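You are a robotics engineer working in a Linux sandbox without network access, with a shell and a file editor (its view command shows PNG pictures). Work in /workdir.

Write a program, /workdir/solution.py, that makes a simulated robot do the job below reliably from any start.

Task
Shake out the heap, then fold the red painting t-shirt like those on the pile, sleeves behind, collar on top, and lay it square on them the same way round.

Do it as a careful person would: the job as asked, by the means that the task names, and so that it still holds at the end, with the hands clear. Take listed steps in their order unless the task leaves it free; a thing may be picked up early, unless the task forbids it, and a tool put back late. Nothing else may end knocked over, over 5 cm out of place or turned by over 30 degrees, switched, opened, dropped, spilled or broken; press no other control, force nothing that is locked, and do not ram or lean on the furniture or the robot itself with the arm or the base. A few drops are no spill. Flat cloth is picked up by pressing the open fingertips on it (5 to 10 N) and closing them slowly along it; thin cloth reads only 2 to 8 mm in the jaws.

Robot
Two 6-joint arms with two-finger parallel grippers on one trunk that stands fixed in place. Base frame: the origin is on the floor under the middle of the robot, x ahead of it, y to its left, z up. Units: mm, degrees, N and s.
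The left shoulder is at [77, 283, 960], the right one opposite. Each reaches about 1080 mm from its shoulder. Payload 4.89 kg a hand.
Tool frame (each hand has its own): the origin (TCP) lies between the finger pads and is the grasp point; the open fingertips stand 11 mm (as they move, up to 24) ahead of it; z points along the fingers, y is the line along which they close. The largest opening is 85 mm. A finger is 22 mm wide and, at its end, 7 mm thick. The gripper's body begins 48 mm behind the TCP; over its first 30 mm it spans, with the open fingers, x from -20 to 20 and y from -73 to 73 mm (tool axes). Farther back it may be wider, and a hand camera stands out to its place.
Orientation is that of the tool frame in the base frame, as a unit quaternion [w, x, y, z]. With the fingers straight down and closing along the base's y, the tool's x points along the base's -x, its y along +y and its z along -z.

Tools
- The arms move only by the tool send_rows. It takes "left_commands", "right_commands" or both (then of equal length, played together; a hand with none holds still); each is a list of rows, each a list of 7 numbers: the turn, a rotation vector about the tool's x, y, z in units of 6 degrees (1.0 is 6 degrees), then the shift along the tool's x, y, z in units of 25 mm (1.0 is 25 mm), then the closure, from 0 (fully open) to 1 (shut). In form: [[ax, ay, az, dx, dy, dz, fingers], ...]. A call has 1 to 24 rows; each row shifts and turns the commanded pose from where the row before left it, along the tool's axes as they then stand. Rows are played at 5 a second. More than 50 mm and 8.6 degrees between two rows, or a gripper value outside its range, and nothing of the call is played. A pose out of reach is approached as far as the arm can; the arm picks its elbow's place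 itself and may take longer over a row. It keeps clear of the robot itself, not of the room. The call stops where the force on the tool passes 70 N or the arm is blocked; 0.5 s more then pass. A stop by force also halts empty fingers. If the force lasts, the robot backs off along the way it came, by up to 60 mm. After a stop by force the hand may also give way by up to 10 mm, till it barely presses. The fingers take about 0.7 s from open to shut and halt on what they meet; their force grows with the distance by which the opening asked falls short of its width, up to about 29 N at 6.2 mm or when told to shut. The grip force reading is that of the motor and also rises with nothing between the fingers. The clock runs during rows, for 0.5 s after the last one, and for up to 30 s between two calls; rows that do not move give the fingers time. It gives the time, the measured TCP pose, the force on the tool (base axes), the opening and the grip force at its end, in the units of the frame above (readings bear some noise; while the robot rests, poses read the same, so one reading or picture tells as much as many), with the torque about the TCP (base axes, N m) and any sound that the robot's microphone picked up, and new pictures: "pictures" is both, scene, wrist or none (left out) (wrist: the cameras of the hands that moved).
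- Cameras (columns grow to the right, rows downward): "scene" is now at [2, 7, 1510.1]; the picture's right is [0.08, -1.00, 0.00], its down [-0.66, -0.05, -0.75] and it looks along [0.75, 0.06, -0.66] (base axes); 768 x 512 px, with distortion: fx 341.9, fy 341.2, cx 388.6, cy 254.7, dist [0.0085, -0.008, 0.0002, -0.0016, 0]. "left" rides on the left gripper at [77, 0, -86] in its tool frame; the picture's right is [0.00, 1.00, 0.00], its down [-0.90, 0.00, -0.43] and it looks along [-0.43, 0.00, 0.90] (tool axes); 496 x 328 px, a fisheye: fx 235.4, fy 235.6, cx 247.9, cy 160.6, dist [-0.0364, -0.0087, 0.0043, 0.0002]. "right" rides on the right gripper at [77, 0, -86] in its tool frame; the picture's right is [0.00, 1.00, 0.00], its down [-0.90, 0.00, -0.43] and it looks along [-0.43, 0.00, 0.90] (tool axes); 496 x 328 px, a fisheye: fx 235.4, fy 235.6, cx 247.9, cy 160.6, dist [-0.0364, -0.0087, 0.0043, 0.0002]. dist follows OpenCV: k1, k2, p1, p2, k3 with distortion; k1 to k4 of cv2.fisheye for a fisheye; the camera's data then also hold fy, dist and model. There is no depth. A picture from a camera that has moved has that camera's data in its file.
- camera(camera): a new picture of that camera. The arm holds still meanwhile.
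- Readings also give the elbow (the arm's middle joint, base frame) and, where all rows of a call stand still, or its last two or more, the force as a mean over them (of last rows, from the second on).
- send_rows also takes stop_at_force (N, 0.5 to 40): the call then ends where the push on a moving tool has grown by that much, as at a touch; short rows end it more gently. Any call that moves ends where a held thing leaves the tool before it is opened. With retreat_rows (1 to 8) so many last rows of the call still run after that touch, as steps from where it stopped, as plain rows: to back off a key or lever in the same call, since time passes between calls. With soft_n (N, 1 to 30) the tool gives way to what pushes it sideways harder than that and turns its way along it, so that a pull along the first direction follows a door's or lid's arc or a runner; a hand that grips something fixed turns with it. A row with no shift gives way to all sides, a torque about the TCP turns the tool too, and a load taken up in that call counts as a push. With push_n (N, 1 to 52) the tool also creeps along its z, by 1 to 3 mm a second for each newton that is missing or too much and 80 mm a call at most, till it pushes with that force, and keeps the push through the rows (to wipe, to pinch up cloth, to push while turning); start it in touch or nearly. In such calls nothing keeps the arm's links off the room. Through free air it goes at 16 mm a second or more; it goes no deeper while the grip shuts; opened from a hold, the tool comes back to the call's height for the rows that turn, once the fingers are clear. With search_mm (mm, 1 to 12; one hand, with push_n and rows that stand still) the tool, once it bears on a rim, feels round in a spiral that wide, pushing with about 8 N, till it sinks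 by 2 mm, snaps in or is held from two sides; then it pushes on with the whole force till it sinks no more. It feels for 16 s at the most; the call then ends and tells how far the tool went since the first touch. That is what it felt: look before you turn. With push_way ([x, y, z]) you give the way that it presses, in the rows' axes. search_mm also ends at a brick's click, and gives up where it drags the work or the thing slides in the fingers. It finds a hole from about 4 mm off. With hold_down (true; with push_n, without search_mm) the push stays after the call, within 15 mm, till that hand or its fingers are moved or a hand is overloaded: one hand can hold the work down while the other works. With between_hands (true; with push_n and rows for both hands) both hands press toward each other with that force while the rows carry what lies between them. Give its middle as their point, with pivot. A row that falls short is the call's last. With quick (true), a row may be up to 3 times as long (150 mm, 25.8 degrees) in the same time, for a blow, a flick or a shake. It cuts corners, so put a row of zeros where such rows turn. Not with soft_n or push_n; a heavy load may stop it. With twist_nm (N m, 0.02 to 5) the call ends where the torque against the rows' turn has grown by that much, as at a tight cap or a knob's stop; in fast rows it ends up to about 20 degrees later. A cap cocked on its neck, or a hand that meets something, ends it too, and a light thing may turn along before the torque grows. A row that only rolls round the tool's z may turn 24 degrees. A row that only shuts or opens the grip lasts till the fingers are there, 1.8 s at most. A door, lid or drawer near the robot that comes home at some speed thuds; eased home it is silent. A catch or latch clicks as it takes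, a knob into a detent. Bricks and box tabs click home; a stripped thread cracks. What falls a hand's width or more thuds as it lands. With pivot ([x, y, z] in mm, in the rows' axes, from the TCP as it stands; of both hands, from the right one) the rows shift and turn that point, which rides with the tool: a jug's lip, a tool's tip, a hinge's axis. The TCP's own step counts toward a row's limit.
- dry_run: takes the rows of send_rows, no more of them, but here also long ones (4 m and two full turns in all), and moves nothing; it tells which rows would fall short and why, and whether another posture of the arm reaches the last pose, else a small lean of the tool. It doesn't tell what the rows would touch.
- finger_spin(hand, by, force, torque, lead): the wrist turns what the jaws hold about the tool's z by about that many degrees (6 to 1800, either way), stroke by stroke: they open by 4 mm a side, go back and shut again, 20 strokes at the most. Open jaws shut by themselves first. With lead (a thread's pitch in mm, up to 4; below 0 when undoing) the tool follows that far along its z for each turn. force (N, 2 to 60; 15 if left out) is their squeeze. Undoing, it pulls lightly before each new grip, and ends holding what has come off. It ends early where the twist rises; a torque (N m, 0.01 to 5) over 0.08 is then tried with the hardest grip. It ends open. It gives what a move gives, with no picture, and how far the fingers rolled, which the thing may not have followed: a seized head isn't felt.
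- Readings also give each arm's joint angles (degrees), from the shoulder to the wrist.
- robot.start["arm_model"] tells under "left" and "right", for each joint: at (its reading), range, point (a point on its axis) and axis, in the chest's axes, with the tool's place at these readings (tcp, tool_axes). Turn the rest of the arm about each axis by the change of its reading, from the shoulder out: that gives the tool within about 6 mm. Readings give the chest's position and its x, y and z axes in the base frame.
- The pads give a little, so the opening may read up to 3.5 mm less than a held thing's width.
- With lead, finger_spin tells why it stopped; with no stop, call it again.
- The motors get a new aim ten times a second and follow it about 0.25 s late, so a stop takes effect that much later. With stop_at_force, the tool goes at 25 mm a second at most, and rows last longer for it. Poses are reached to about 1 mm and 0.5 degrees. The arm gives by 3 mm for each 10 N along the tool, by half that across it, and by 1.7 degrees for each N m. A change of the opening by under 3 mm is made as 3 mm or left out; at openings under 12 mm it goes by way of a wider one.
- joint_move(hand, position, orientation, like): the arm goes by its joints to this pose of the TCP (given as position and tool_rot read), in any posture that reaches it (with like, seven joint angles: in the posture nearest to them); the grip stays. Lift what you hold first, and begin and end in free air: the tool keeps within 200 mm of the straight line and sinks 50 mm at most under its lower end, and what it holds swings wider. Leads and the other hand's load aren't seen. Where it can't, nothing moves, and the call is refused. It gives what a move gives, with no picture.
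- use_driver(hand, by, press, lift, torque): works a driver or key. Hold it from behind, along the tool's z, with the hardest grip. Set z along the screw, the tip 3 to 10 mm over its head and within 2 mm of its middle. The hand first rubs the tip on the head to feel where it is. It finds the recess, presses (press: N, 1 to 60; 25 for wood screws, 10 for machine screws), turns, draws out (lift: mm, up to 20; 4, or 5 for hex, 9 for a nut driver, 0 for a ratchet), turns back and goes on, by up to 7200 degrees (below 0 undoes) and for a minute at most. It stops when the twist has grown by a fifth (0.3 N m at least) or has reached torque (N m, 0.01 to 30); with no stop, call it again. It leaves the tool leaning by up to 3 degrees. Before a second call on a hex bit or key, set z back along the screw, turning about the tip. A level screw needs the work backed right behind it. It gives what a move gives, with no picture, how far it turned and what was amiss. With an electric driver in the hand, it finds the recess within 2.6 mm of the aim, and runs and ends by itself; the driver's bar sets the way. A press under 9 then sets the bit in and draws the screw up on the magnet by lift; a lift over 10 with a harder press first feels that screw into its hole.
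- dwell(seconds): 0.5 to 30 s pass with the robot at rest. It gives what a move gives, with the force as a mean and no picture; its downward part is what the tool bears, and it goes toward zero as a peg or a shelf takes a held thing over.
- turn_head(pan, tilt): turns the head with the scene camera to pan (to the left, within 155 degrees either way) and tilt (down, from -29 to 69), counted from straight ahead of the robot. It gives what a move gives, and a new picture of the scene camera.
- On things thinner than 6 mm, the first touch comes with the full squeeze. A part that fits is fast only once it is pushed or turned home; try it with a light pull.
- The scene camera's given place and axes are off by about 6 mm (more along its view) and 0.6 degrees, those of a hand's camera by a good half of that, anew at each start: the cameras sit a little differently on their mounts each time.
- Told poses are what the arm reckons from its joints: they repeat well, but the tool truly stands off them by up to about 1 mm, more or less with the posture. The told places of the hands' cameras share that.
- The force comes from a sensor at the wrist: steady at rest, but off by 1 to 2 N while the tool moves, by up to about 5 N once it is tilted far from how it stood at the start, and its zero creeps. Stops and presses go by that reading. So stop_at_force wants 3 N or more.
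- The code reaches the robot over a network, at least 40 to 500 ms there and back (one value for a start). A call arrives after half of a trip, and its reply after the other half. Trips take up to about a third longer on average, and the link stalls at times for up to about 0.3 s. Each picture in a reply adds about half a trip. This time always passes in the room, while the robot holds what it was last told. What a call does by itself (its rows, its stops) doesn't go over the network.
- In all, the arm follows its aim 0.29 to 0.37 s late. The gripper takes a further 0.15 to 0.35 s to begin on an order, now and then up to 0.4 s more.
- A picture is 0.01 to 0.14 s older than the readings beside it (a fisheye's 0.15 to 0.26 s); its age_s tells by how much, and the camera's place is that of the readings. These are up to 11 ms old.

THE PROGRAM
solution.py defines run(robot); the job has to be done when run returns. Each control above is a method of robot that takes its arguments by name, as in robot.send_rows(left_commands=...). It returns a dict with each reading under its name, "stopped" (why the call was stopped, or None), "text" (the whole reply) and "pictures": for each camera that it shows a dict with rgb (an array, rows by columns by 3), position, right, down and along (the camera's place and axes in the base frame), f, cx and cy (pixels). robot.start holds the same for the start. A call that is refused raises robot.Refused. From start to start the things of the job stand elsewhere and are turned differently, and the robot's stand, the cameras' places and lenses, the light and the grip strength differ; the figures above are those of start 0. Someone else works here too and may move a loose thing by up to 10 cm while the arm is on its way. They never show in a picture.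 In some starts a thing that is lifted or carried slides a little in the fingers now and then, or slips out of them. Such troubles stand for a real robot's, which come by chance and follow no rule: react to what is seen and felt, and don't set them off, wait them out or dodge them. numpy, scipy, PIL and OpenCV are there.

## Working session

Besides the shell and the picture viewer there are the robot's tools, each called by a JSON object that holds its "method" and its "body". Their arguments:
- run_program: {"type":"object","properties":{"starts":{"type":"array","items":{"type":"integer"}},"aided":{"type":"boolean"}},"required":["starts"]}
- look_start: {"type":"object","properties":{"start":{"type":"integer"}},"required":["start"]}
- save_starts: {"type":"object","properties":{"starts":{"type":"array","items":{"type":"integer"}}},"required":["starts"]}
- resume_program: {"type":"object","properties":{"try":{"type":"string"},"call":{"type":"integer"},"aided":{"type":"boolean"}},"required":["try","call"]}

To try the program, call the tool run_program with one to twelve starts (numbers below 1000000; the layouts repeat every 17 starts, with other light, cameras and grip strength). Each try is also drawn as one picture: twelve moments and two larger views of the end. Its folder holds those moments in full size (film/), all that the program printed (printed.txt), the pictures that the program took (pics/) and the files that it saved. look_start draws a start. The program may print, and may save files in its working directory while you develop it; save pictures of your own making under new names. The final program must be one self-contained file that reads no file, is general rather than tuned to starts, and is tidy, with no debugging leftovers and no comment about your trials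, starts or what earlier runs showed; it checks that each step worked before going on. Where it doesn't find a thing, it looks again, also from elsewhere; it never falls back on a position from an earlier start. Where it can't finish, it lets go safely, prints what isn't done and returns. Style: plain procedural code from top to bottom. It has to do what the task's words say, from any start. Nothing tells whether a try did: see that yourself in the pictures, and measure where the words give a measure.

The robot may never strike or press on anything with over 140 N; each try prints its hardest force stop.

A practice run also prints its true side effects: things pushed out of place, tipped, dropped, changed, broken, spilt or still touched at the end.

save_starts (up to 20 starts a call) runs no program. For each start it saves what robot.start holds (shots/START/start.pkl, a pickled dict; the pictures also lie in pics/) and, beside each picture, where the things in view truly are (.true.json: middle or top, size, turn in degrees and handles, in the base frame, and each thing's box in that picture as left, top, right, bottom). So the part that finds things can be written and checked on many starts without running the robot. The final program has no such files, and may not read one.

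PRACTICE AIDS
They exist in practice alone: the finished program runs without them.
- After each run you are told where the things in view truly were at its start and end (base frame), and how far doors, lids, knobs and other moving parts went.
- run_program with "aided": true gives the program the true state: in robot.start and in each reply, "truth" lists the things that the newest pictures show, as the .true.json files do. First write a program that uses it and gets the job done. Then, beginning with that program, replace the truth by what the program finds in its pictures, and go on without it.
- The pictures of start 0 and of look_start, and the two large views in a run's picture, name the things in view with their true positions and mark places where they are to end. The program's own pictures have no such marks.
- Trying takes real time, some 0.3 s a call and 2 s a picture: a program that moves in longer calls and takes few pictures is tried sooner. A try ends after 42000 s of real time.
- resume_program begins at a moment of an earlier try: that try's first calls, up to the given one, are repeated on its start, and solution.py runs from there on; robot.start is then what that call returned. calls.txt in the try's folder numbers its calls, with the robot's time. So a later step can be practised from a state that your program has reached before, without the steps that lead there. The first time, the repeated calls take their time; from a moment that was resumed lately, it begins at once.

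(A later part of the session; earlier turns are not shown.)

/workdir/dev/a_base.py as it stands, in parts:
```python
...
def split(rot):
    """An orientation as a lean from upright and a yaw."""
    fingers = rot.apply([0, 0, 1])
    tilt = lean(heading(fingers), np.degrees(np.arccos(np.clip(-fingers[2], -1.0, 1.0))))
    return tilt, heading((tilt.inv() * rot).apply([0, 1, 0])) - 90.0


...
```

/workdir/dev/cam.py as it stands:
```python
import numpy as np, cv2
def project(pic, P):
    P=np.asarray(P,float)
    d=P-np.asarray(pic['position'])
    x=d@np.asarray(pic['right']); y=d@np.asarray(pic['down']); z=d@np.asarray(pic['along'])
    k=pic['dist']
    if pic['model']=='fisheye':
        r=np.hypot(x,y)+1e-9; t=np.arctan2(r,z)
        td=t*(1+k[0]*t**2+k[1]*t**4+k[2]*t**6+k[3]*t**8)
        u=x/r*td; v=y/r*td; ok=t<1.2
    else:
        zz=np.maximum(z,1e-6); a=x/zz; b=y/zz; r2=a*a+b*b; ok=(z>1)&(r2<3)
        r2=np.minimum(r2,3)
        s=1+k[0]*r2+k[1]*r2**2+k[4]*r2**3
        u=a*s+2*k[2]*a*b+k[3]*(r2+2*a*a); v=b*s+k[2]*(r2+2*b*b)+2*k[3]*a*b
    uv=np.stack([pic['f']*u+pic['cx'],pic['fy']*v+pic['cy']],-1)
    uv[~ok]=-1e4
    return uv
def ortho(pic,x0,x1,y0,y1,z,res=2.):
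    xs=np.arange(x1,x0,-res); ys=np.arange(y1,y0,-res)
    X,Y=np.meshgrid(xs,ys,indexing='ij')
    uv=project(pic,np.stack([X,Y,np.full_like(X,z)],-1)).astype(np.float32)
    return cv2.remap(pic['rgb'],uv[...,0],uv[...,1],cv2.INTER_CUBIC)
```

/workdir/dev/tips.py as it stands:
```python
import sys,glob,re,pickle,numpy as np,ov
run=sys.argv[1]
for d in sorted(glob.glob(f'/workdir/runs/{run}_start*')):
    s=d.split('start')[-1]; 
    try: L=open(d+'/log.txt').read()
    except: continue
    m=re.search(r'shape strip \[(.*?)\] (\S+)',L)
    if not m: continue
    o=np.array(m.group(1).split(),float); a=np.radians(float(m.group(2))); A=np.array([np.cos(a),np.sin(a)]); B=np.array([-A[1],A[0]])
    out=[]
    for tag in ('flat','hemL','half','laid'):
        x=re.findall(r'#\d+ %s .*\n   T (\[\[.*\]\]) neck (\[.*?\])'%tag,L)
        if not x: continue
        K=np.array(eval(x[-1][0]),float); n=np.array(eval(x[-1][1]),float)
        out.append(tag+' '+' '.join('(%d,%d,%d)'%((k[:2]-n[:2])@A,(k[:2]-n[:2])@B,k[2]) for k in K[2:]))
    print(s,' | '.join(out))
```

```bash
cd /workdir/runs; for s in 69 77; do echo == $s; grep "^#" 012_start$s/log.txt | sed -n 8,30p | cut -c1-170; done; sed -n '/^def pinch(/,/^def holds/p' /workdir/dev/c_steps_012.py
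```

```text
== 69
#8 heap send7 real 55 sim 15.7 l:[335, 84, 244] g84.9 f0.0 F[0, 0, 0] r:[181, -375, 270] g85.1 f0.0 F[0, 0, 0]  
#9 heap send5 real 64 sim 18.3 l:[402, 133, 137] g60.0 f0.0 F[-1, 0, -1] r:[181, -374, 270] g85.1 f0.1 F[0, 0, 0]  
#10 heap send3 real 116 sim 19.7 l:[399, 129, 26] g60.0 f0.2 F[0, 0, 1] r:[181, -374, 270] g85.1 f0.1 F[0, 0, 0]  
#11 heap send1P real 356 sim 22.2 l:[400, 128, 29] g7.6 f20.1 F[1, -1, 7] r:[181, -374, 270] g85.1 f0.0 F[0, 0, 0]  
#12 heap send15 real 567 sim 26.2 l:[208, 259, 587] g7.6 f19.4 F[-1, 0, -1] r:[181, -374, 270] g85.1 f0.0 F[0, 0, 0]  
#13 rope send19 real 825 sim 31.6 l:[44, 33, 37] g7.6 f19.2 F[0, 0, 0] r:[181, -374, 270] g85.1 f0.0 F[0, 0, 0]  
#14 rope send13 real 898 sim 35.5 l:[237, 401, 308] g85.1 f0.1 F[0, 0, 0] r:[234, 124, 309] g85.1 f0.0 F[0, 0, 0]  
#15 rope send8 real 907 sim 38.8 l:[277, 384, 139] g50.4 f0.0 F[0, -1, -1] r:[8, -2, 140] g50.4 f0.1 F[0, 1, 0]  
#16 rope send4 real 936 sim 40.4 l:[266, 373, 30] g50.4 f0.0 F[-1, 0, -1] r:[22, 9, 30] g50.4 f0.4 F[0, 0, 1]  
#17 rope send1P real 1420 sim 46.0 l:[267, 372, 28] g5.3 f5.4 F[-2, 0, 10] r:[22, 9, 30] g5.5 f25.7 F[-1, 0, 6]  
#18 diag send23 real 1844 sim 51.6 l:[74, 457, 36] g5.3 f5.1 F[0, 0, -1] r:[75, 72, 36] g4.8 f25.9 F[1, 1, 2]  
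#19 diag send12 real 1939 sim 55.3 l:[276, 404, 309] g85.1 f0.0 F[0, 0, -1] r:[276, 126, 307] g85.1 f0.1 F[0, 0, 0]  
#20 diag send7 real 1946 sim 57.5 l:[380, 305, 140] g50.4 f0.0 F[0, 0, 0] r:[84, 73, 140] g49.9 f0.1 F[0, 0, 0]  
#21 diag send4 real 1974 sim 59.0 l:[369, 299, 30] g50.4 f0.1 F[0, 0, -1] r:[93, 82, 30] g50.4 f0.5 F[0, 0, 2]  
#22 diag send1P real 2148 sim 64.7 l:[369, 299, 29] g4.8 f4.3 F[1, 0, 8] r:[94, 83, 32] g7.6 f22.5 F[0, 0, 7]  
#23 swing send22 real 2277 sim 69.9 l:[74, 435, 36] g4.4 f3.4 F[0, 0, -1] r:[74, 95, 37] g7.1 f21.4 F[3, 1, 7]  
#24 swing send23 real 2436 sim 75.4 l:[75, 435, 34] g4.4 f3.5 F[0, 0, 0] r:[76, 95, 36] g7.1 f21.1 F[4, 0, 14]  
#25 swing send24 real 2656 sim 81.8 l:[75, 436, 34] g4.4 f3.7 F[1, -1, 0] r:[75, 95, 35] g6.9 f21.0 F[5, 1, 16]  
#26 swing send22 real 2805 sim 87.1 l:[76, 434, 33] g4.4 f2.4 F[0, -1, 0] r:[76, 95, 35] g6.9 f21.0 F[5, 0, 17]  
#27 swing send23 real 2967 sim 92.6 l:[74, 435, 34] g3.2 f25.5 F[0, -1, 0] r:[75, 96, 35] g6.9 f20.4 F[6, 0, 19]  
#28 swing send21 real 3118 sim 97.6 l:[75, 435, 34] g2.8 f25.9 F[1, -1, 0] r:[76, 95, 35] g6.9 f20.6 F[6, 1, 21]  
#29 swing send23 real 3281 sim 103.0 l:[75, 435, 34] g2.8 f25.6 F[-1, -1, 0] r:[75, 95, 35] g6.4 f19.9 F[6, -2, 26]  
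#30 swing send19 real 3419 sim 107.5 l:[75, 435, 35] g2.8 f25.3 F[-1, 0, 1] r:[74, 95, 35] g6.4 f19.6 F[4, -2, 26]  
== 77
#8 heap send6 real 62 sim 17.2 l:[353, 197, 244] g85.2 f0.0 F[-1, 0, -1] r:[177, -230, 270] g85.2 f0.1 F[0, -1, 1]  
#9 heap send5 real 69 sim 19.1 l:[467, 171, 138] g60.5 f0.1 F[-1, 0, -1] r:[176, -229, 269] g85.2 f0.0 F[0, 0, 0]  
#10 heap send4 real 117 sim 20.7 l:[486, 163, 28] g60.5 f0.2 F[0, 1, 0] r:[176, -230, 269] g85.2 f0.0 F[0, 0, 0]  
#11 heap send1P real 340 sim 23.3 l:[487, 163, 31] g7.2 f29.4 F[1, 2, 8] r:[176, -229, 270] g85.2 f0.1 F[-1, 0, 0]  
#12 heap send15 real 542 sim 27.6 l:[242, 261, 586] g7.2 f29.4 F[0, 1, -2] r:[176, -230, 269] g85.2 f0.1 F[0, 0, 0]  
#13 rope send20 real 783 sim 33.4 l:[136, 28, 39] g7.2 f29.6 F[1, 1, 0] r:[176, -230, 269] g85.2 f0.0 F[0, 0, 0]  
#14 rope send13 real 864 sim 38.3 l:[279, 430, 310] g85.2 f0.0 F[0, -1, 0] r:[282, 154, 309] g85.2 f0.0 F[0, 0, 0]  
#15 rope send4 real 869 sim 39.9 l:[331, 435, 140] g50.5 f0.0 F[0, 0, 0] r:[100, 1, 141] g50.5 f0.1 F[0, 0, 0]  
#16 rope send4 real 888 sim 41.6 l:[323, 426, 30] g50.5 f0.0 F[0, 0, 0] r:[100, 1, 30] g50.0 f0.1 F[0, 0, 0]  
#17 rope send1P real 1262 sim 47.3 l:[323, 426, 29] g4.0 f14.1 F[0, 1, 6] r:[100, 1, 27] g0.0 f34.9 F[-1, -1, 7]  
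#18 rope send4 real 1512 sim 49.7 l:[323, 426, 29] g4.0 f13.8 F[1, 1, 6] r:[103, 8, 140] g62.0 f0.1 F[0, -1, 0]  
#19 rope send4 real 1628 sim 51.3 l:[323, 426, 29] g4.0 f13.9 F[0, 1, 7] r:[102, 8, 27] g62.0 f0.0 F[0, -1, 1]  
#20 rope send1P real 1890 sim 57.0 l:[323, 426, 29] g4.0 f13.7 F[0, 1, 6] r:[105, 5, 28] g5.2 f4.1 F[1, -7, 8]  
#21 diag send22 real 2004 sim 62.2 l:[110, 458, 35] g4.0 f13.8 F[1, 0, 0] r:[108, 75, 35] g3.2 f43.0 F[1, 0, 0]  
#22 diag send7 real 2038 sim 65.0 l:[311, 403, 308] g85.2 f0.0 F[0, 0, 0] r:[311, 129, 308] g85.2 f0.1 F[0, -1, 0]  
#23 diag send7 real 2045 sim 68.2 l:[428, 353, 139] g50.5 f0.0 F[0, 1, 0] r:[110, 55, 139] g50.5 f0.0 F[0, 0, 0]  
#24 diag send4 real 2058 sim 69.8 l:[423, 336, 30] g50.5 f0.1 F[0, 0, -1] r:[109, 54, 30] g50.5 f0.1 F[0, -1, 1]  
#25 diag send1P real 2173 sim 75.6 l:[424, 336, 29] g4.0 f7.2 F[1, 0, 6] r:[109, 54, 26] g1.5 f42.6 F[-1, 0, 6]  
#26 swing send22 real 2291 sim 81.0 l:[110, 459, 35] g4.0 f6.7 F[1, 0, 0] r:[110, 73, 36] g1.5 f42.7 F[1, -1, 0]  
#27 swing send23 real 2410 sim 86.4 l:[110, 457, 34] g4.0 f6.8 F[1, -1, 0] r:[110, 72, 33] g1.5 f43.3 F[0, 0, 0]  
#28 swing send24 real 2565 sim 92.3 l:[110, 457, 33] g4.0 f5.9 F[1, 1, 1] r:[110, 73, 34] g1.5 f42.6 F[1, -1, 0]  
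#29 swing send22 real 2670 sim 97.5 l:[110, 458, 34] g3.5 f4.9 F[1, 0, 0] r:[110, 72, 34] g1.5 f42.8 F[0, -1, 1]  
#30 swing send23 real 2796 sim 103.0 l:[110, 457, 33] g2.5 f42.6 F[1, 0, 0] r:[110, 73, 34] g1.5 f42.9 F[1, -1, 0]  
def pinch(cloth, targets, gap=45.0, level=6.0, **others):
    """Pinch up the cloth at hand: (point, closing heading). Tells by how much each hand is turned aside."""
    inward = inward_headings({hand: point for hand, (point, _) in targets.items()})
    aside, cells = {}, points(cloth)
    for attempt, gap in enumerate((gap, gap + 12.0, gap + 22.0)):
        poses = {hand: pinch_pose(hand, *target, gap, level, inward[hand]) for hand, target in targets.items()}
        above = {hand: (place - rot.apply([0, 0, 110.0]), rot, closure_for(gap)) for hand, (_, _, place, rot) in poses.items()}
        again = [opened(targets, gap), lifted(targets, 70.0)] if attempt else []
        reply = move(*again, dict(step=110, **above, **others), dict(rows=1), pictures='wrist')
        near, touch = {}, {}
        for hand, (aside[hand], _, place, rot) in poses.items():
            shift = cloth_shift(reply['pictures'][hand], cloth, targets[hand][0], min(level, 12.0))
            shift = np.zeros(3) if shift is None else shift  #dev
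            if shift is None:
                raise Trouble('the cloth is no longer where it was seen')
            near[hand], touch[hand] = (place + shift - rot.apply([0, 0, 18.0]),), (place + shift,)
        move(dict(step=48, **near), dict(step=18, **touch))
        upright = [hand for hand in targets if poses[hand][1] < 10]
        for hands in [upright] + [[hand] for hand in targets if hand not in upright]:
            if hands:
                press = {} if hands is upright else dict(push_way=poses[hands[0]][3].inv().apply(-UP).tolist())
                call('send_rows', push_n=7.0 + 1.5 * attempt, pictures='none', **press,
                     **{hand + '_commands': [[0, 0, 0, 0, 0, 0, 1.0]] for hand in hands})
        for hand in targets:
            S['pressed'][hand], S['closure'][hand] = 4.0, 1.0
        targets = {hand: (point + 7.0 * unit(cells[np.linalg.norm(cells - point, axis=1) < 70.0].mean(axis=0) - point), closing)
                   for hand, (point, closing) in targets.items() if not holds(hand)}
        if not targets:
            return aside
        dev_log('MISSED', list(targets))  #dev
    raise Trouble('the fingers did not catch the cloth')


def holds(hand):
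```

```bash
cd /workdir/runs; cat > /workdir/dev/slow.py <<'E'
import sys,glob,re
rows=[]
for run in sys.argv[1:]:
    for f in glob.glob(f'/workdir/runs/{run}_start*/log.txt'):
        pr,ps=0,0
        for l in open(f):
            m=re.match(r'#(\d+) (\S+) (\S+) real (\d+) sim ([\d.]+)',l)
            if m:
                r,s=int(m[4]),float(m[5]); rows.append((r-pr,round(s-ps,1),f.split('/')[3],m[1],m[2],m[3])); pr,ps=r,s
rows.sort(reverse=True)
for r in rows[:22]: print(r, round(r[0]/max(r[1],.1)))
E
python3 /workdir/dev/slow.py 011 012; echo; python3 /workdir/dev/slow.py 013; grep -c MISSED 011*/log.txt 012*/log.txt | tr '\n' ' '
```

```text
(715, 10.6, '012_start72', '18', 'diag', 'send12') 67
(702, 8.7, '012_start78', '17', 'rope', 'send12') 81
(689, 8.0, '012_start79', '18', 'diag', 'send12') 86
(688, 8.3, '012_start82', '18', 'diag', 'send12') 83
(540, 5.7, '011_start56', '15', 'rope', 'send1P') 95
(530, 5.2, '012_start75', '18', 'diag', 'send22') 102
(511, 6.0, '011_start65', '15', 'rope', 'send1P') 85
(500, 5.9, '011_start55', '15', 'rope', 'send1P') 85
(492, 6.1, '011_start51', '15', 'rope', 'send1P') 81
(484, 5.6, '012_start69', '17', 'rope', 'send1P') 86
(472, 5.3, '012_start84', '18', 'diag', 'send23') 89
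(469, 5.6, '012_start84', '17', 'rope', 'send1P') 84
(461, 5.9, '011_start59', '20', 'diag', 'send1P') 78
(456, 5.9, '011_start60', '15', 'rope', 'send1P') 77
(455, 5.9, '011_start65', '20', 'diag', 'send1P') 77
(454, 5.8, '011_start64', '15', 'rope', 'send1P') 78
(436, 5.5, '011_start62', '11', 'rope', 'send20') 79
(426, 5.5, '011_start59', '11', 'rope', 'send19') 77
(425, 5.9, '011_start59', '9', 'heap', 'send1P') 72
(424, 5.6, '012_start69', '18', 'diag', 'send23') 76
(419, 5.8, '011_start59', '15', 'rope', 'send1P') 72
(418, 5.8, '011_start57', '15', 'rope', 'send1P') 72

(835, 11.3, '013_start93', '23', 'clear', 'send5') 74
(755, 10.6, '013_start91', '23', 'clear', 'send5') 71
(552, 7.1, '013_start93', '45', 'rope', 'send4') 78
(549, 7.3, '013_start87', '25', 'rope', 'send4') 75
(497, 7.5, '013_start97', '22', 'rope', 'send4') 66
(478, 7.3, '013_start86', '14', 'heap', 'send4') 65
(470, 7.7, '013_start87', '14', 'heap', 'send4') 61
(450, 7.3, '013_start101', '13', 'heap', 'send4') 62
(435, 7.5, '013_start97', '29', 'diag', 'send4') 58
(433, 6.8, '013_start90', '14', 'heap', 'send4') 64
(414, 7.5, '013_start90', '30', 'diag', 'send4') 55
(399, 7.5, '013_start89', '70', 'half', 'send4') 53
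(398, 7.4, '013_start89', '29', 'diag', 'send4') 54
(386, 7.3, '013_start91', '48', 'rope', 'send4') 53
(357, 7.5, '013_start97', '72', 'half', 'send4') 48
(342, 7.2, '013_start90', '99', 'heap', 'send4') 48
(339, 7.2, '013_start94', '73', 'diag', 'send4') 47
(329, 7.3, '013_start87', '33', 'diag', 'send4') 45
(322, 7.1, '013_start96', '70', 'half', 'send4') 45
(318, 7.1, '013_start96', '46', 'sleeveR', 'send4') 45
(309, 7.7, '013_start93', '66', 'heap', 'send4') 40
(303, 7.5, '013_start93', '28', 'heap', 'send4') 40
011_start51/log.txt:0 011_start53/log.txt:0 011_start55/log.txt:1 011_start56/log.txt:3 011_start57/log.txt:0 011_start59/log.txt:3 011_start60/log.txt:0 011_start61/log.txt:1 011_start62/log.txt:2 011_start64/log.txt:0 011_start65/log.txt:0 011_start67/log.txt:1 012_start68/log.txt:0 012_start69/log.txt:0 012_start71/log.txt:0 012_start72/log.txt:0 012_start73/log.txt:0 012_start75/log.txt:0 012_start76/log.txt:0 012_start77/log.txt:1 012_start78/log.txt:1 012_start79/log.txt:0 012_start82/log.txt:0 012_start84/log.txt:0 
```

```bash
cd /workdir/dev; for s in 87 89 90 96 97; do echo == $s; grep -A2 "^shape" ../runs/013_start$s/log.txt | grep -v "^--" | cut -c1-150 | head -12; done; python3 tips.py 013
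```

```text
== 87
shape flat [ 62. 268.] -7.7 len 474 
     L [112, 155, 192, 217, 215, 213, 212, 209, 204, 198, 179, 179, 179, 179, 179, 179, 179, 178, 178, 178, 177, 176, 177] 
     R [-117, -154, -185, -210, -213, -212, -210, -207, -203, -184, -181, -180, -179, -179, -179, -179, -178, -178, -177, -177, -177, -175, -180]
shape strip [ 64. 273.] -7.8 len 476 
     L [105, 105, 106, 106, 105, 104, 102, 101, 100, 101, 102, 102, 102, 101, 100, 98, 100, 103, 103, 103, 99, 103, 105] 
     R [-100, -99, -100, -100, -100, -102, -105, -105, -106, -106, -107, -107, -108, -105, -105, -104, -103, -102, -100, -99, -97, -96, -93]
shape packet [331. 232.] -5.7 len 257 
     L [104, 108, 104, 103, 101, 100, 98, 98, 98, 97, 98, 98] 
     R [-106, -102, -104, -103, -104, -104, -104, -104, -102, -96, -96, -94]
shape packet [  8. 272.] -7.2 len 264 
     L [103, 102, 102, 102, 103, 103, 103, 105, 107, 108, 110, 111] 
     R [-95, -98, -102, -101, -105, -107, -112, -114, -107, -107, -107, -106]
== 89
shape flat [129. 252.] 0.5 len 471 
     L [112, 161, 197, 207, 209, 211, 211, 213, 216, 220, 178, 178, 178, 178, 175, 175, 175, 175, 175, 175, 174, 174, 176] 
     R [-110, -159, -213, -213, -211, -209, -207, -202, -200, -178, -178, -178, -176, -177, -177, -177, -175, -175, -175, -174, -174, -176, -176]
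shape strip [127. 246.] 2.7 len 472 
     L [111, 120, 120, 119, 118, 117, 116, 113, 112, 111, 112, 111, 110, 109, 108, 105, 104, 101, 98, 95, 92, 97, 98] 
     R [-95, -98, -121, -126, -127, -124, -121, -118, -115, -101, -103, -104, -104, -104, -102, -103, -102, -101, -102, -101, -100, -99, -98]
shape packet [398. 266.] -0.8 len 259 
     L [102, 103, 103, 105, 106, 108, 110, 112, 115, 121, 125, 99] 
     R [-94, -101, -103, -103, -112, -122, -118, -118, -117, -119, -119, -99]
shape packet [ 86. 284.] -5.3 len 256 
     L [104, 108, 110, 112, 114, 116, 118, 117, 117, 117, 114, 98] 
     R [-105, -103, -107, -111, -115, -120, -124, -122, -121, -117, -85, -69]
== 90
shape flat [163. 265.] -3.6 len 469 
     L [106, 150, 189, 202, 205, 205, 204, 203, 198, 195, 173, 172, 173, 173, 172, 171, 171, 171, 171, 172, 171, 166, 166] 
     R [-114, -159, -198, -215, -216, -214, -213, -212, -207, -177, -176, -175, -174, -172, -171, -172, -171, -171, -170, -169, -170, -168, -167]
shape strip [169. 273.] -4.3 len 468 
     L [101, 103, 102, 106, 103, 104, 102, 101, 99, 101, 100, 99, 99, 99, 102, 104, 103, 103, 100, 97, 91, 95, 94] 
     R [-96, -95, -97, -99, -102, -104, -107, -106, -106, -109, -109, -108, -106, -107, -105, -104, -100, -99, -97, -96, -94, -90, -87]
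shape packet [428. 246.] -2.6 len 252 
     L [97, 97, 96, 95, 94, 93, 94, 93, 91, 93, 98, 96] 
     R [-98, -97, -94, -83, -94, -93, -95, -94, -93, -93, -95, -96]
shape packet [126. 260.] -4.1 len 253 
     L [96, 97, 97, 96, 96, 97, 96, 100, 99, 101, 104, 103] 
     R [-97, -96, -92, -97, -97, -98, -99, -99, -100, -102, -103, -102]
== 96
shape flat [ 63. 257.] -7.9 len 475 
     L [103, 156, 189, 212, 217, 219, 218, 214, 218, 213, 182, 181, 181, 181, 181, 181, 181, 180, 180, 180, 180, 178, 178] 
     R [-126, -175, -209, -215, -209, -202, -199, -194, -189, -180, -180, -180, -180, -181, -181, -181, -181, -180, -180, -180, -180, -179, -177]
shape strip [ 68. 264.] -9.1 len 478 
     L [102, 112, 111, 112, 112, 110, 109, 108, 108, 107, 108, 108, 108, 108, 108, 107, 107, 107, 106, 103, 101, 103, 103] 
     R [-103, -104, -106, -108, -108, -109, -109, -109, -111, -113, -113, -113, -112, -112, -112, -110, -108, -106, -104, -102, -98, -93, -88]
shape packet [334. 216.] -2.5 len 265 
     L [113, 111, 109, 107, 106, 107, 114, 109, 110, 109, 108, 106] 
     R [-110, -107, -110, -111, -112, -111, -110, -109, -109, -106, -107, -108]
shape packet [ 22. 246.] -7.8 len 260 
     L [115, 109, 109, 110, 113, 114, 116, 117, 117, 118, 119, 117] 
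     R [-107, -108, -111, -111, -113, -115, -117, -118, -117, -118, -118, -113]
== 97
shape flat [149. 263.] -7.2 len 478 
     L [111, 156, 192, 211, 210, 212, 212, 211, 212, 213, 180, 179, 179, 179, 177, 179, 179, 179, 179, 179, 176, 175, 178] 
     R [-121, -149, -189, -203, -219, -220, -220, -223, -217, -182, -181, -179, -178, -179, -179, -179, -179, -180, -179, -179, -178, -176, -178]
shape strip [151. 275.] -8.2 len 474 
     L [100, 105, 106, 105, 105, 105, 105, 103, 102, 102, 103, 103, 104, 103, 104, 105, 106, 107, 108, 106, 99, 102, 107] 
     R [-99, -99, -101, -99, -103, -103, -105, -106, -107, -108, -110, -110, -111, -110, -109, -108, -107, -104, -103, -101, -98, -97, -88]
shape packet [424. 229.] -4.3 len 262 
     L [110, 110, 107, 105, 104, 102, 101, 99, 98, 98, 100, 99] 
     R [-105, -105, -104, -104, -106, -107, -109, -108, -109, -89, -91, -90]
shape packet [118. 260.] -5.8 len 255 
     L [112, 108, 107, 106, 104, 106, 104, 104, 106, 109, 108, 100] 
     R [-107, -107, -97, -111, -109, -107, -105, -105, -104, -103, -103, -103]
87 flat (89,-153,4) (86,164,5) | hemL (93,-63,29) (82,55,20) | half (-113,-63,12) (-76,69,18) | laid (-107,-63,59) (-76,45,57)
89 flat (79,-161,10) (113,157,3) | hemL (72,-95,19) (109,64,20) | half (-62,-96,21) (-107,52,22) | laid (-56,-133,65) (-102,41,58)
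90 flat (100,-159,3) (87,148,4) | hemL (95,-56,21) (79,79,14) | half (-85,-33,11) (-87,97,15) | laid (-85,-14,52) (-75,60,44)
96 flat (71,-151,18) (95,165,3) | hemL (64,-33,7) (92,67,19) | half (-50,-38,18) (-136,83,11) | laid (-58,-20,59) (-110,95,47)
97 flat (98,-163,5) (93,162,3) | hemL (97,-51,13) (105,61,21) | half (-103,-52,11) (-139,57,18) | laid (-103,-29,50) (-139,58,52)
```

```bash
cd /workdir/runs; cat > /tmp/t2.py <<'E'
import sys,glob,re
for run,kind in (('012','send1P'),('011','send1P'),('013','send4')):
    out=[]
    for f in sorted(glob.glob(f'/workdir/runs/{run}_start*/log.txt')):
        pr,ps,pg=0,0,[85,85]
        for l in open(f):
            m=re.match(r'#(\d+) (\S+) (\S+) real (\d+) sim ([\d.]+)',l)
            if m:
                r,s=int(m[4]),float(m[5]); g=[float(x) for x in re.findall(r' g([\d.-]+) f',l)]; ff=[float(x) for x in re.findall(r' f([\d.-]+) F',l)]
                if m[3]==kind and any(a>30 and b<15 for a,b in zip(pg,g)):
                    out.append((round(s-ps,1),r-pr,m[2],[(b,c) for a,b,c in zip(pg,g,ff) if a>30 and b<15]))
                pr,ps,pg=r,s,g
    out.sort(); print(run,len(out))
    for o in out[::max(len(out)//28,1)]: print('  ',o)
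E
python3 /tmp/t2.py; grep -n "push_n" 012_start69/calls.txt | head -3 | cut -c1-300
```

```text
012 64
   (1.5, 45, 'sleeveR', [(4.0, 42.6)])
   (1.8, 54, 'hemR', [(4.8, 31.3)])
   (1.9, 50, 'hemR', [(4.4, 25.8)])
   (2.0, 37, 'sleeves', [(3.6, 30.4), (3.2, 30.4)])
   (2.1, 67, 'sleeveR', [(4.0, 30.8)])
   (2.2, 39, 'hemL', [(3.5, 43.0)])
   (2.2, 83, 'sleeves', [(3.5, 31.5)])
   (2.3, 48, 'hemL', [(3.2, 26.0)])
   (2.4, 208, 'heap', [(7.2, 19.1)])
   (2.5, 59, 'sleeveR', [(4.8, 17.3)])
   (2.5, 70, 'sleeveL', [(4.4, 25.8)])
   (2.5, 240, 'heap', [(7.6, 20.1)])
   (2.6, 223, 'heap', [(7.2, 29.4)])
   (2.9, 84, 'sleeveL', [(4.1, 22.5)])
   (3.0, 238, 'heap', [(7.2, 18.9)])
   (3.2, 278, 'heap', [(6.4, 35.2)])
   (3.3, 264, 'heap', [(7.6, 17.6)])
   (3.4, 86, 'half', [(3.2, 31.9)])
   (3.4, 104, 'draw', [(8.0, 15.8), (8.8, 20.9)])
   (3.5, 120, 'sleeves', [(3.6, 22.6), (3.6, 22.6)])
   (3.5, 291, 'rope', [(4.0, 21.6), (10.4, 19.3)])
   (3.6, 130, 'draw', [(6.8, 31.6), (8.4, 29.2)])
   (3.7, 134, 'sleeves', [(4.4, 25.8), (3.2, 25.6)])
   (3.8, 313, 'rope', [(3.1, 44.6), (7.3, 40.1)])
   (5.6, 167, 'diag', [(2.8, 30.9), (8.0, 15.3)])
   (5.6, 484, 'rope', [(5.3, 5.4), (5.5, 25.7)])
   (5.7, 223, 'half', [(2.0, 43.3), (6.5, 11.2)])
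   (5.7, 374, 'rope', [(4.0, 14.1), (0.0, 34.9)])
   (5.8, 151, 'sleeveR', [(3.6, 10.1)])
   (5.9, 161, 'hemR', [(4.1, 3.0)])
   (5.9, 177, 'rope', [(3.2, 7.9), (7.3, 25.0)])
   (6.0, 186, 'rope', [(7.3, 15.0)])
011 136
   (1.6, 50, 'hemL', [(5.2, 23.0)])
   (1.7, 59, 'hemR', [(2.8, 34.8)])
   (1.9, 73, 'hemL', [(2.4, 21.7)])
   (2.1, 60, 'hemR', [(2.9, 30.7)])
   (2.1, 86, 'diag', [(2.8, 34.5)])
   (2.3, 90, 'half', [(1.9, 36.9)])
   (2.4, 72, 'sleeves', [(3.2, 29.6), (3.2, 29.3)])
   (2.4, 95, 'hemL', [(4.1, 30.7)])
   (2.5, 104, 'sleeveR', [(6.1, 19.6)])
   (2.6, 78, 'hemL', [(2.9, 38.8)])
   (2.6, 103, 'half', [(0.0, 27.9), (2.9, 37.0)])
   (2.7, 95, 'sleeves', [(3.6, 26.9), (3.6, 26.4)])
   (2.7, 120, 'draw', [(0.0, 20.0)])
   (2.8, 171, 'draw', [(7.2, 16.0), (8.4, 18.7)])
   (2.9, 99, 'sleeves', [(3.7, 35.0), (2.5, 35.1)])
   (2.9, 138, 'sleeves', [(5.2, 41.0), (5.2, 8.6)])
   (3.0, 126, 'sleeves', [(5.2, 30.5), (6.1, 22.1)])
   (3.1, 156, 'draw', [(5.9, 34.8), (5.6, 34.6)])
   (3.2, 128, 'hemL', [(3.2, 26.5)])
   (3.3, 154, 'half', [(1.6, 24.9), (3.6, 25.0)])
   (3.4, 169, 'sleeves', [(4.0, 22.9)])
   (3.7, 283, 'rope', [(0.0, 23.2), (4.0, 29.8)])
   (5.7, 215, 'flat', [(6.0, 12.4)])
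   (5.7, 300, 'rope', [(4.7, 8.5), (0.0, 28.4)])
   (5.7, 399, 'heap', [(7.2, 12.5)])
   (5.8, 208, 'sleeves', [(4.0, 24.4), (6.4, 3.8)])
   (5.8, 268, 'half', [(7.2, 13.4), (2.0, 24.3)])
   (5.8, 386, 'rope', [(4.3, 8.6), (6.0, 15.3)])
   (5.8, 419, 'rope', [(4.0, 9.4), (5.6, 19.2)])
   (5.9, 246, 'sleeveL', [(7.2, 12.7)])
   (5.9, 456, 'rope', [(4.8, 3.7), (6.0, 11.1)])
   (6.0, 263, 'sleeveR', [(6.1, 10.1)])
   (6.0, 511, 'rope', [(3.8, 13.5), (8.0, 26.1)])
   (6.1, 492, 'rope', [(4.3, 8.6), (8.7, 30.8)])
013 87
   (2.4, 82, 'diag', [(6.0, 6.0), (5.2, 5.7)])
   (2.7, 230, 'heap', [(8.0, 18.8)])
   (2.8, 187, 'draw', [(8.4, 30.2), (9.1, 30.8)])
   (2.9, 224, 'heap', [(8.2, 25.7)])
   (3.0, 153, 'diag', [(4.3, 30.8), (7.2, 24.0)])
   (3.1, 161, 'draw', [(8.5, 22.0), (10.8, 20.5)])
   (3.2, 148, 'heap', [(6.9, 20.2)])
   (3.3, 181, 'rope', [(4.0, 10.3), (2.6, 6.3)])
   (3.4, 216, 'rope', [(8.0, 14.8), (6.9, 19.2)])
   (3.5, 120, 'rope', [(4.0, 38.7), (4.0, 39.0)])
   (3.5, 190, 'half', [(3.1, 45.0), (4.4, 44.4)])
   (3.5, 284, 'heap', [(7.6, 26.1)])
   (3.7, 128, 'flat', [(3.6, 37.1), (3.6, 36.8)])
   (3.8, 281, 'rope', [(3.6, 37.0), (8.8, 30.5)])
   (6.8, 270, 'sleeveL', [(5.7, 6.6)])
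   (7.1, 213, 'hemL', [(2.7, 5.9)])
   (7.1, 221, 'hemL', [(3.6, 11.3)])
   (7.1, 264, 'heap', [(6.9, 19.6)])
   (7.1, 318, 'sleeveR', [(6.0, 13.0)])
   (7.2, 212, 'hemR', [(3.1, 21.4)])
   (7.2, 253, 'sleeves', [(3.6, 15.9), (4.0, 6.7)])
   (7.2, 342, 'heap', [(7.6, 16.6)])
   (7.3, 228, 'sleeves', [(4.0, 9.5), (4.0, 11.1)])
   (7.3, 329, 'diag', [(5.2, 2.1), (8.0, 18.2)])
   (7.3, 478, 'heap', [(6.8, 18.6)])
   (7.4, 398, 'diag', [(4.0, 40.1), (4.0, 14.3)])
   (7.5, 357, 'half', [(5.3, 13.3), (8.3, 11.5)])
   (7.5, 435, 'diag', [(5.3, 4.3), (6.0, 11.5)])
   (7.7, 285, 'sleeveL', [(6.0, 18.7)])
```

```bash
cd /workdir/dev; ls ../runs/013_start87/*.pkl | xargs -n1 basename | tr '\n' ' '; echo; cat kv.py; cat ov.py; cat tips.py; for s in 68 71 73 76; do tail -n 2 ../runs/012_start$s/log.txt | cut -c1-160; done
```

```text
k001_start.pkl k003_start.pkl k008_start.pkl k009_heap.pkl k010_heap.pkl k020_rope.pkl k021_rope.pkl k028_diag.pkl k029_diag.pkl k036_sleeves.pkl k037_sleeves.pkl k042_flat.pkl k043_flat.pkl k044_flat.pkl k046_flat.pkl k047_sleeveR.pkl k051_sleeveR.pkl k052_hemR.pkl k057_hemR.pkl k058_sleeveL.pkl k063_sleeveL.pkl k064_hemL.pkl k069_hemL.pkl k070_half.pkl k078_half.pkl k079_fetch.pkl k083_fetch.pkl k084_draw.pkl k091_draw.pkl k094_laid.pkl k095_fin.pkl k097_clear.pkl k098_clear.pkl k105_clear.pkl k108_return.pkl k109_heap.pkl k110_heap.pkl k111_heap.pkl 
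import sys,glob,pickle,cv2,numpy as np,re,mont
# usage: kv.py run cols width tag:cam[,tag:cam...] starts...
from cam import *
def load(run,s,tag,i=0):
    f=sorted(glob.glob(f'/workdir/runs/{run}_start{s}/k*_{tag}.pkl'))
    return pickle.load(open(f[i],'rb')) if len(f)>i and f else None
def redcrop(im,pad=40,asp=1.0):
    f=im.astype(int); m=((f[...,0]>1.6*f[...,1])&(f[...,0]>40)).astype(np.uint8)
    n,lab,st,_=cv2.connectedComponentsWithStats(m)
    if n<2: return im
    x,y,w,h,_=st[1+np.argmax(st[1:,4])]; s=max(w,h)+2*pad; cx,cy=x+w//2,y+h//2
    return cv2.getRectSubPix(im,(int(s),int(s)),(float(cx),float(cy)))
if __name__=='__main__':
    run,cols,w,spec=sys.argv[1:5]; starts=sys.argv[5:] or [re.search(r'start(\d+)',f).group(1) for f in sorted(glob.glob(f'/workdir/runs/{run}_start*'))]
    ims=[]
    for s in starts:
        for sp in spec.split(','):
            t=sp.split(':'); i=0
            if '.' in t[0]: t[0],i=t[0].split('.'); i=int(i)
            r=load(run,s,t[0],i)
            if r is None or t[1] not in r['pictures']: ims.append(np.zeros((10,15,3),np.uint8)); continue
            im=r['pictures'][t[1]]['rgb']
            if len(t)>2: im=redcrop(im,25)
            im=cv2.resize(im[:,:,::-1],(int(w),int(int(w)*im.shape[0]/im.shape[1])),interpolation=cv2.INTER_CUBIC)
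            cv2.putText(im,f'{s} {sp}',(4,14),0,0.5,(0,0,0),3); cv2.putText(im,f'{s} {sp}',(4,14),0,0.5,(0,255,255),1)
            ims.append(im)
    mont.mont(ims,int(cols),int(w))
# usage: ov.py run cols width level spec starts...   spec: comma list of tag.i[:cam] or call numbers ; ortho top views in table frame
import sys,glob,pickle,cv2,numpy as np,re,mont
from cam import project
def files(run,s): return sorted(glob.glob(f'/workdir/runs/{run}_start{s}/k*.pkl'))
def top(r,level,cam=None,box=(-60,600,-20,600),res=1.5,centre=None):
    a,o,w=r['frame']; c,s_=np.cos(np.radians(a)),np.sin(np.radians(a))
    xs=np.arange(box[1],box[0],-res); ys=np.arange(box[3],box[2],-res); X,Y=np.meshgrid(xs,ys,indexing='ij')
    P=np.stack([o[0]+c*X-s_*Y,o[1]+s_*X+c*Y,np.full_like(X,738.+level)],-1)
    best=None
    for h,pic in r['pictures'].items():
        if (cam and h!=cam) or (not cam and h=='scene'): continue
        uv=project(pic,P).astype(np.float32); im=cv2.remap(pic['rgb'],uv[...,0],uv[...,1],cv2.INTER_CUBIC)
        d=np.linalg.norm(P-pic['position'],axis=-1)+1e4*((uv[...,1]>215)&(h!='scene')|(uv[...,1]<0)|(uv[...,0]<0))
        if best is None: best,bd=im,d
        else: m=d<bd; best[m]=im[m]; bd=np.minimum(bd,d)
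    return best
def pick(run,s,sp):
    fs=files(run,s)
    if sp.isdigit(): f=[x for x in fs if int(x.split('/k')[-1][:3])==int(sp)]; return f[0] if f else None
    t,i=(sp.split('.')+['0'])[:2]; f=[x for x in fs if x.endswith(f'_{t}.pkl')]
    try: return f[int(i)]
    except IndexError: return None
def label(im,t):
    cv2.putText(im,t,(4,14),0,0.5,(0,0,0),3); cv2.putText(im,t,(4,14),0,0.5,(0,255,255),1); return im
if __name__=='__main__':
    a=sys.argv[1:]; box=(-60,620,-40,600)
    if a[0].startswith('b='): box=[int(v) for v in a.pop(0)[2:].split(',')]
    run,cols,w,level,spec=a[:5]; starts=a[5:] or [re.search(r'start(\d+)',f).group(1) for f in sorted(glob.glob(f'/workdir/runs/{run}_start*'))]
    ims=[]
    for s in starts:
        for sp in spec.split(','):
            t=sp.split(':'); f=pick(run,s,t[0])
            im=top(pickle.load(open(f,'rb')),float(level),t[1] if len(t)>1 else None,box) if f else None
            if im is None: im=np.zeros((box[1]-box[0],box[3]-box[2],3),np.uint8)
            im=cv2.resize(im[:,:,::-1],(int(w),int(int(w)*im.shape[0]/im.shape[1])),interpolation=cv2.INTER_AREA)
            ims.append(label(im,f'{s} {sp}'))
    mont.mont(ims,int(cols),int(w))
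import sys,glob,re,pickle,numpy as np,ov
run=sys.argv[1]
for d in sorted(glob.glob(f'/workdir/runs/{run}_start*')):
    s=d.split('start')[-1]; 
    try: L=open(d+'/log.txt').read()
    except: continue
    m=re.search(r'shape strip \[(.*?)\] (\S+)',L)
    if not m: continue
    o=np.array(m.group(1).split(),float); a=np.radians(float(m.group(2))); A=np.array([np.cos(a),np.sin(a)]); B=np.array([-A[1],A[0]])
    out=[]
    for tag in ('flat','hemL','half','laid'):
        x=re.findall(r'#\d+ %s .*\n   T (\[\[.*\]\]) neck (\[.*?\])'%tag,L)
        if not x: continue
        K=np.array(eval(x[-1][0]),float); n=np.array(eval(x[-1][1]),float)
        out.append(tag+' '+' '.join('(%d,%d,%d)'%((k[:2]-n[:2])@A,(k[:2]-n[:2])@B,k[2]) for k in K[2:]))
    print(s,' | '.join(out))
shift 12.0 14.0 0.098
#16 rope send4 real 980 sim 43.1 l:[273, 366, 30] g50.0 f0.0 F[0, 0, 0] r:[26, 10, 30] g50.4 f0.3 F[0, -1, 1]  
shift 8.0 10.0 0.065
#16 rope send4 real 860 sim 42.0 l:[296, 350, 30] g50.4 f0.6 F[0, 0, 1] r:[29, 22, 32] g50.4 f0.2 F[0, 0, 2]  
shift 2.0 -4.0 0.059
#16 rope send4 real 901 sim 41.8 l:[282, 351, 30] g50.1 f0.0 F[0, 0, 0] r:[25, 13, 30] g50.4 f0.6 F[0, 0, 2]  
shift 0.0 16.0 0.186
#16 rope send4 real 1009 sim 44.5 l:[267, 373, 29] g50.0 f0.0 F[0, 0, 0] r:[17, 20, 31] g50.4 f1.0 F[-1, 0, 4]  
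```

```bash
cd /workdir/dev; python3 kv.py 013 4 400 flat.0:scene,flat.1:scene,flat.2:scene,flat.3:left 87 90 96 94; python3 -c "
import cv2; print(cv2.imread('/tmp/m.png').shape)"
```

```text
(1064, 1600, 3)
```

View /tmp/m.png

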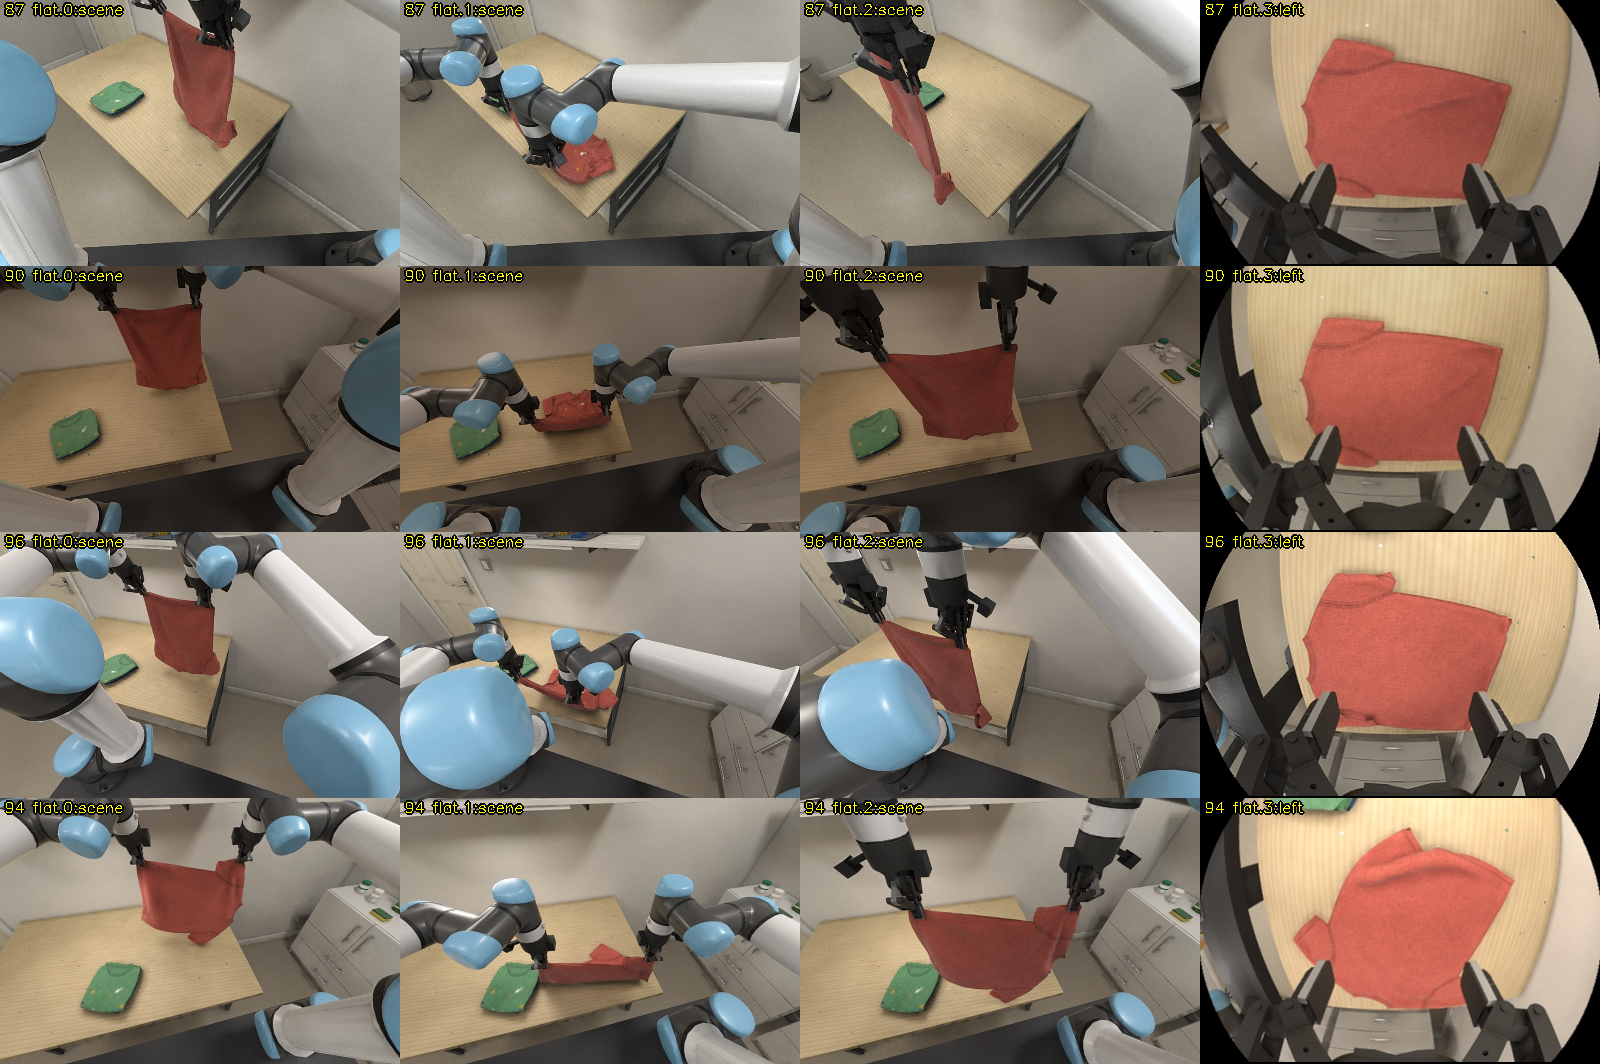

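```bash
cd /workdir/dev; python3 ov.py b=0,680,-20,540 013 5 320 6 flat.-1,sleeveR.-1,hemL.-1,half.-1,laid.-1 87 90 96 89 97
```

```text
(no output)
```

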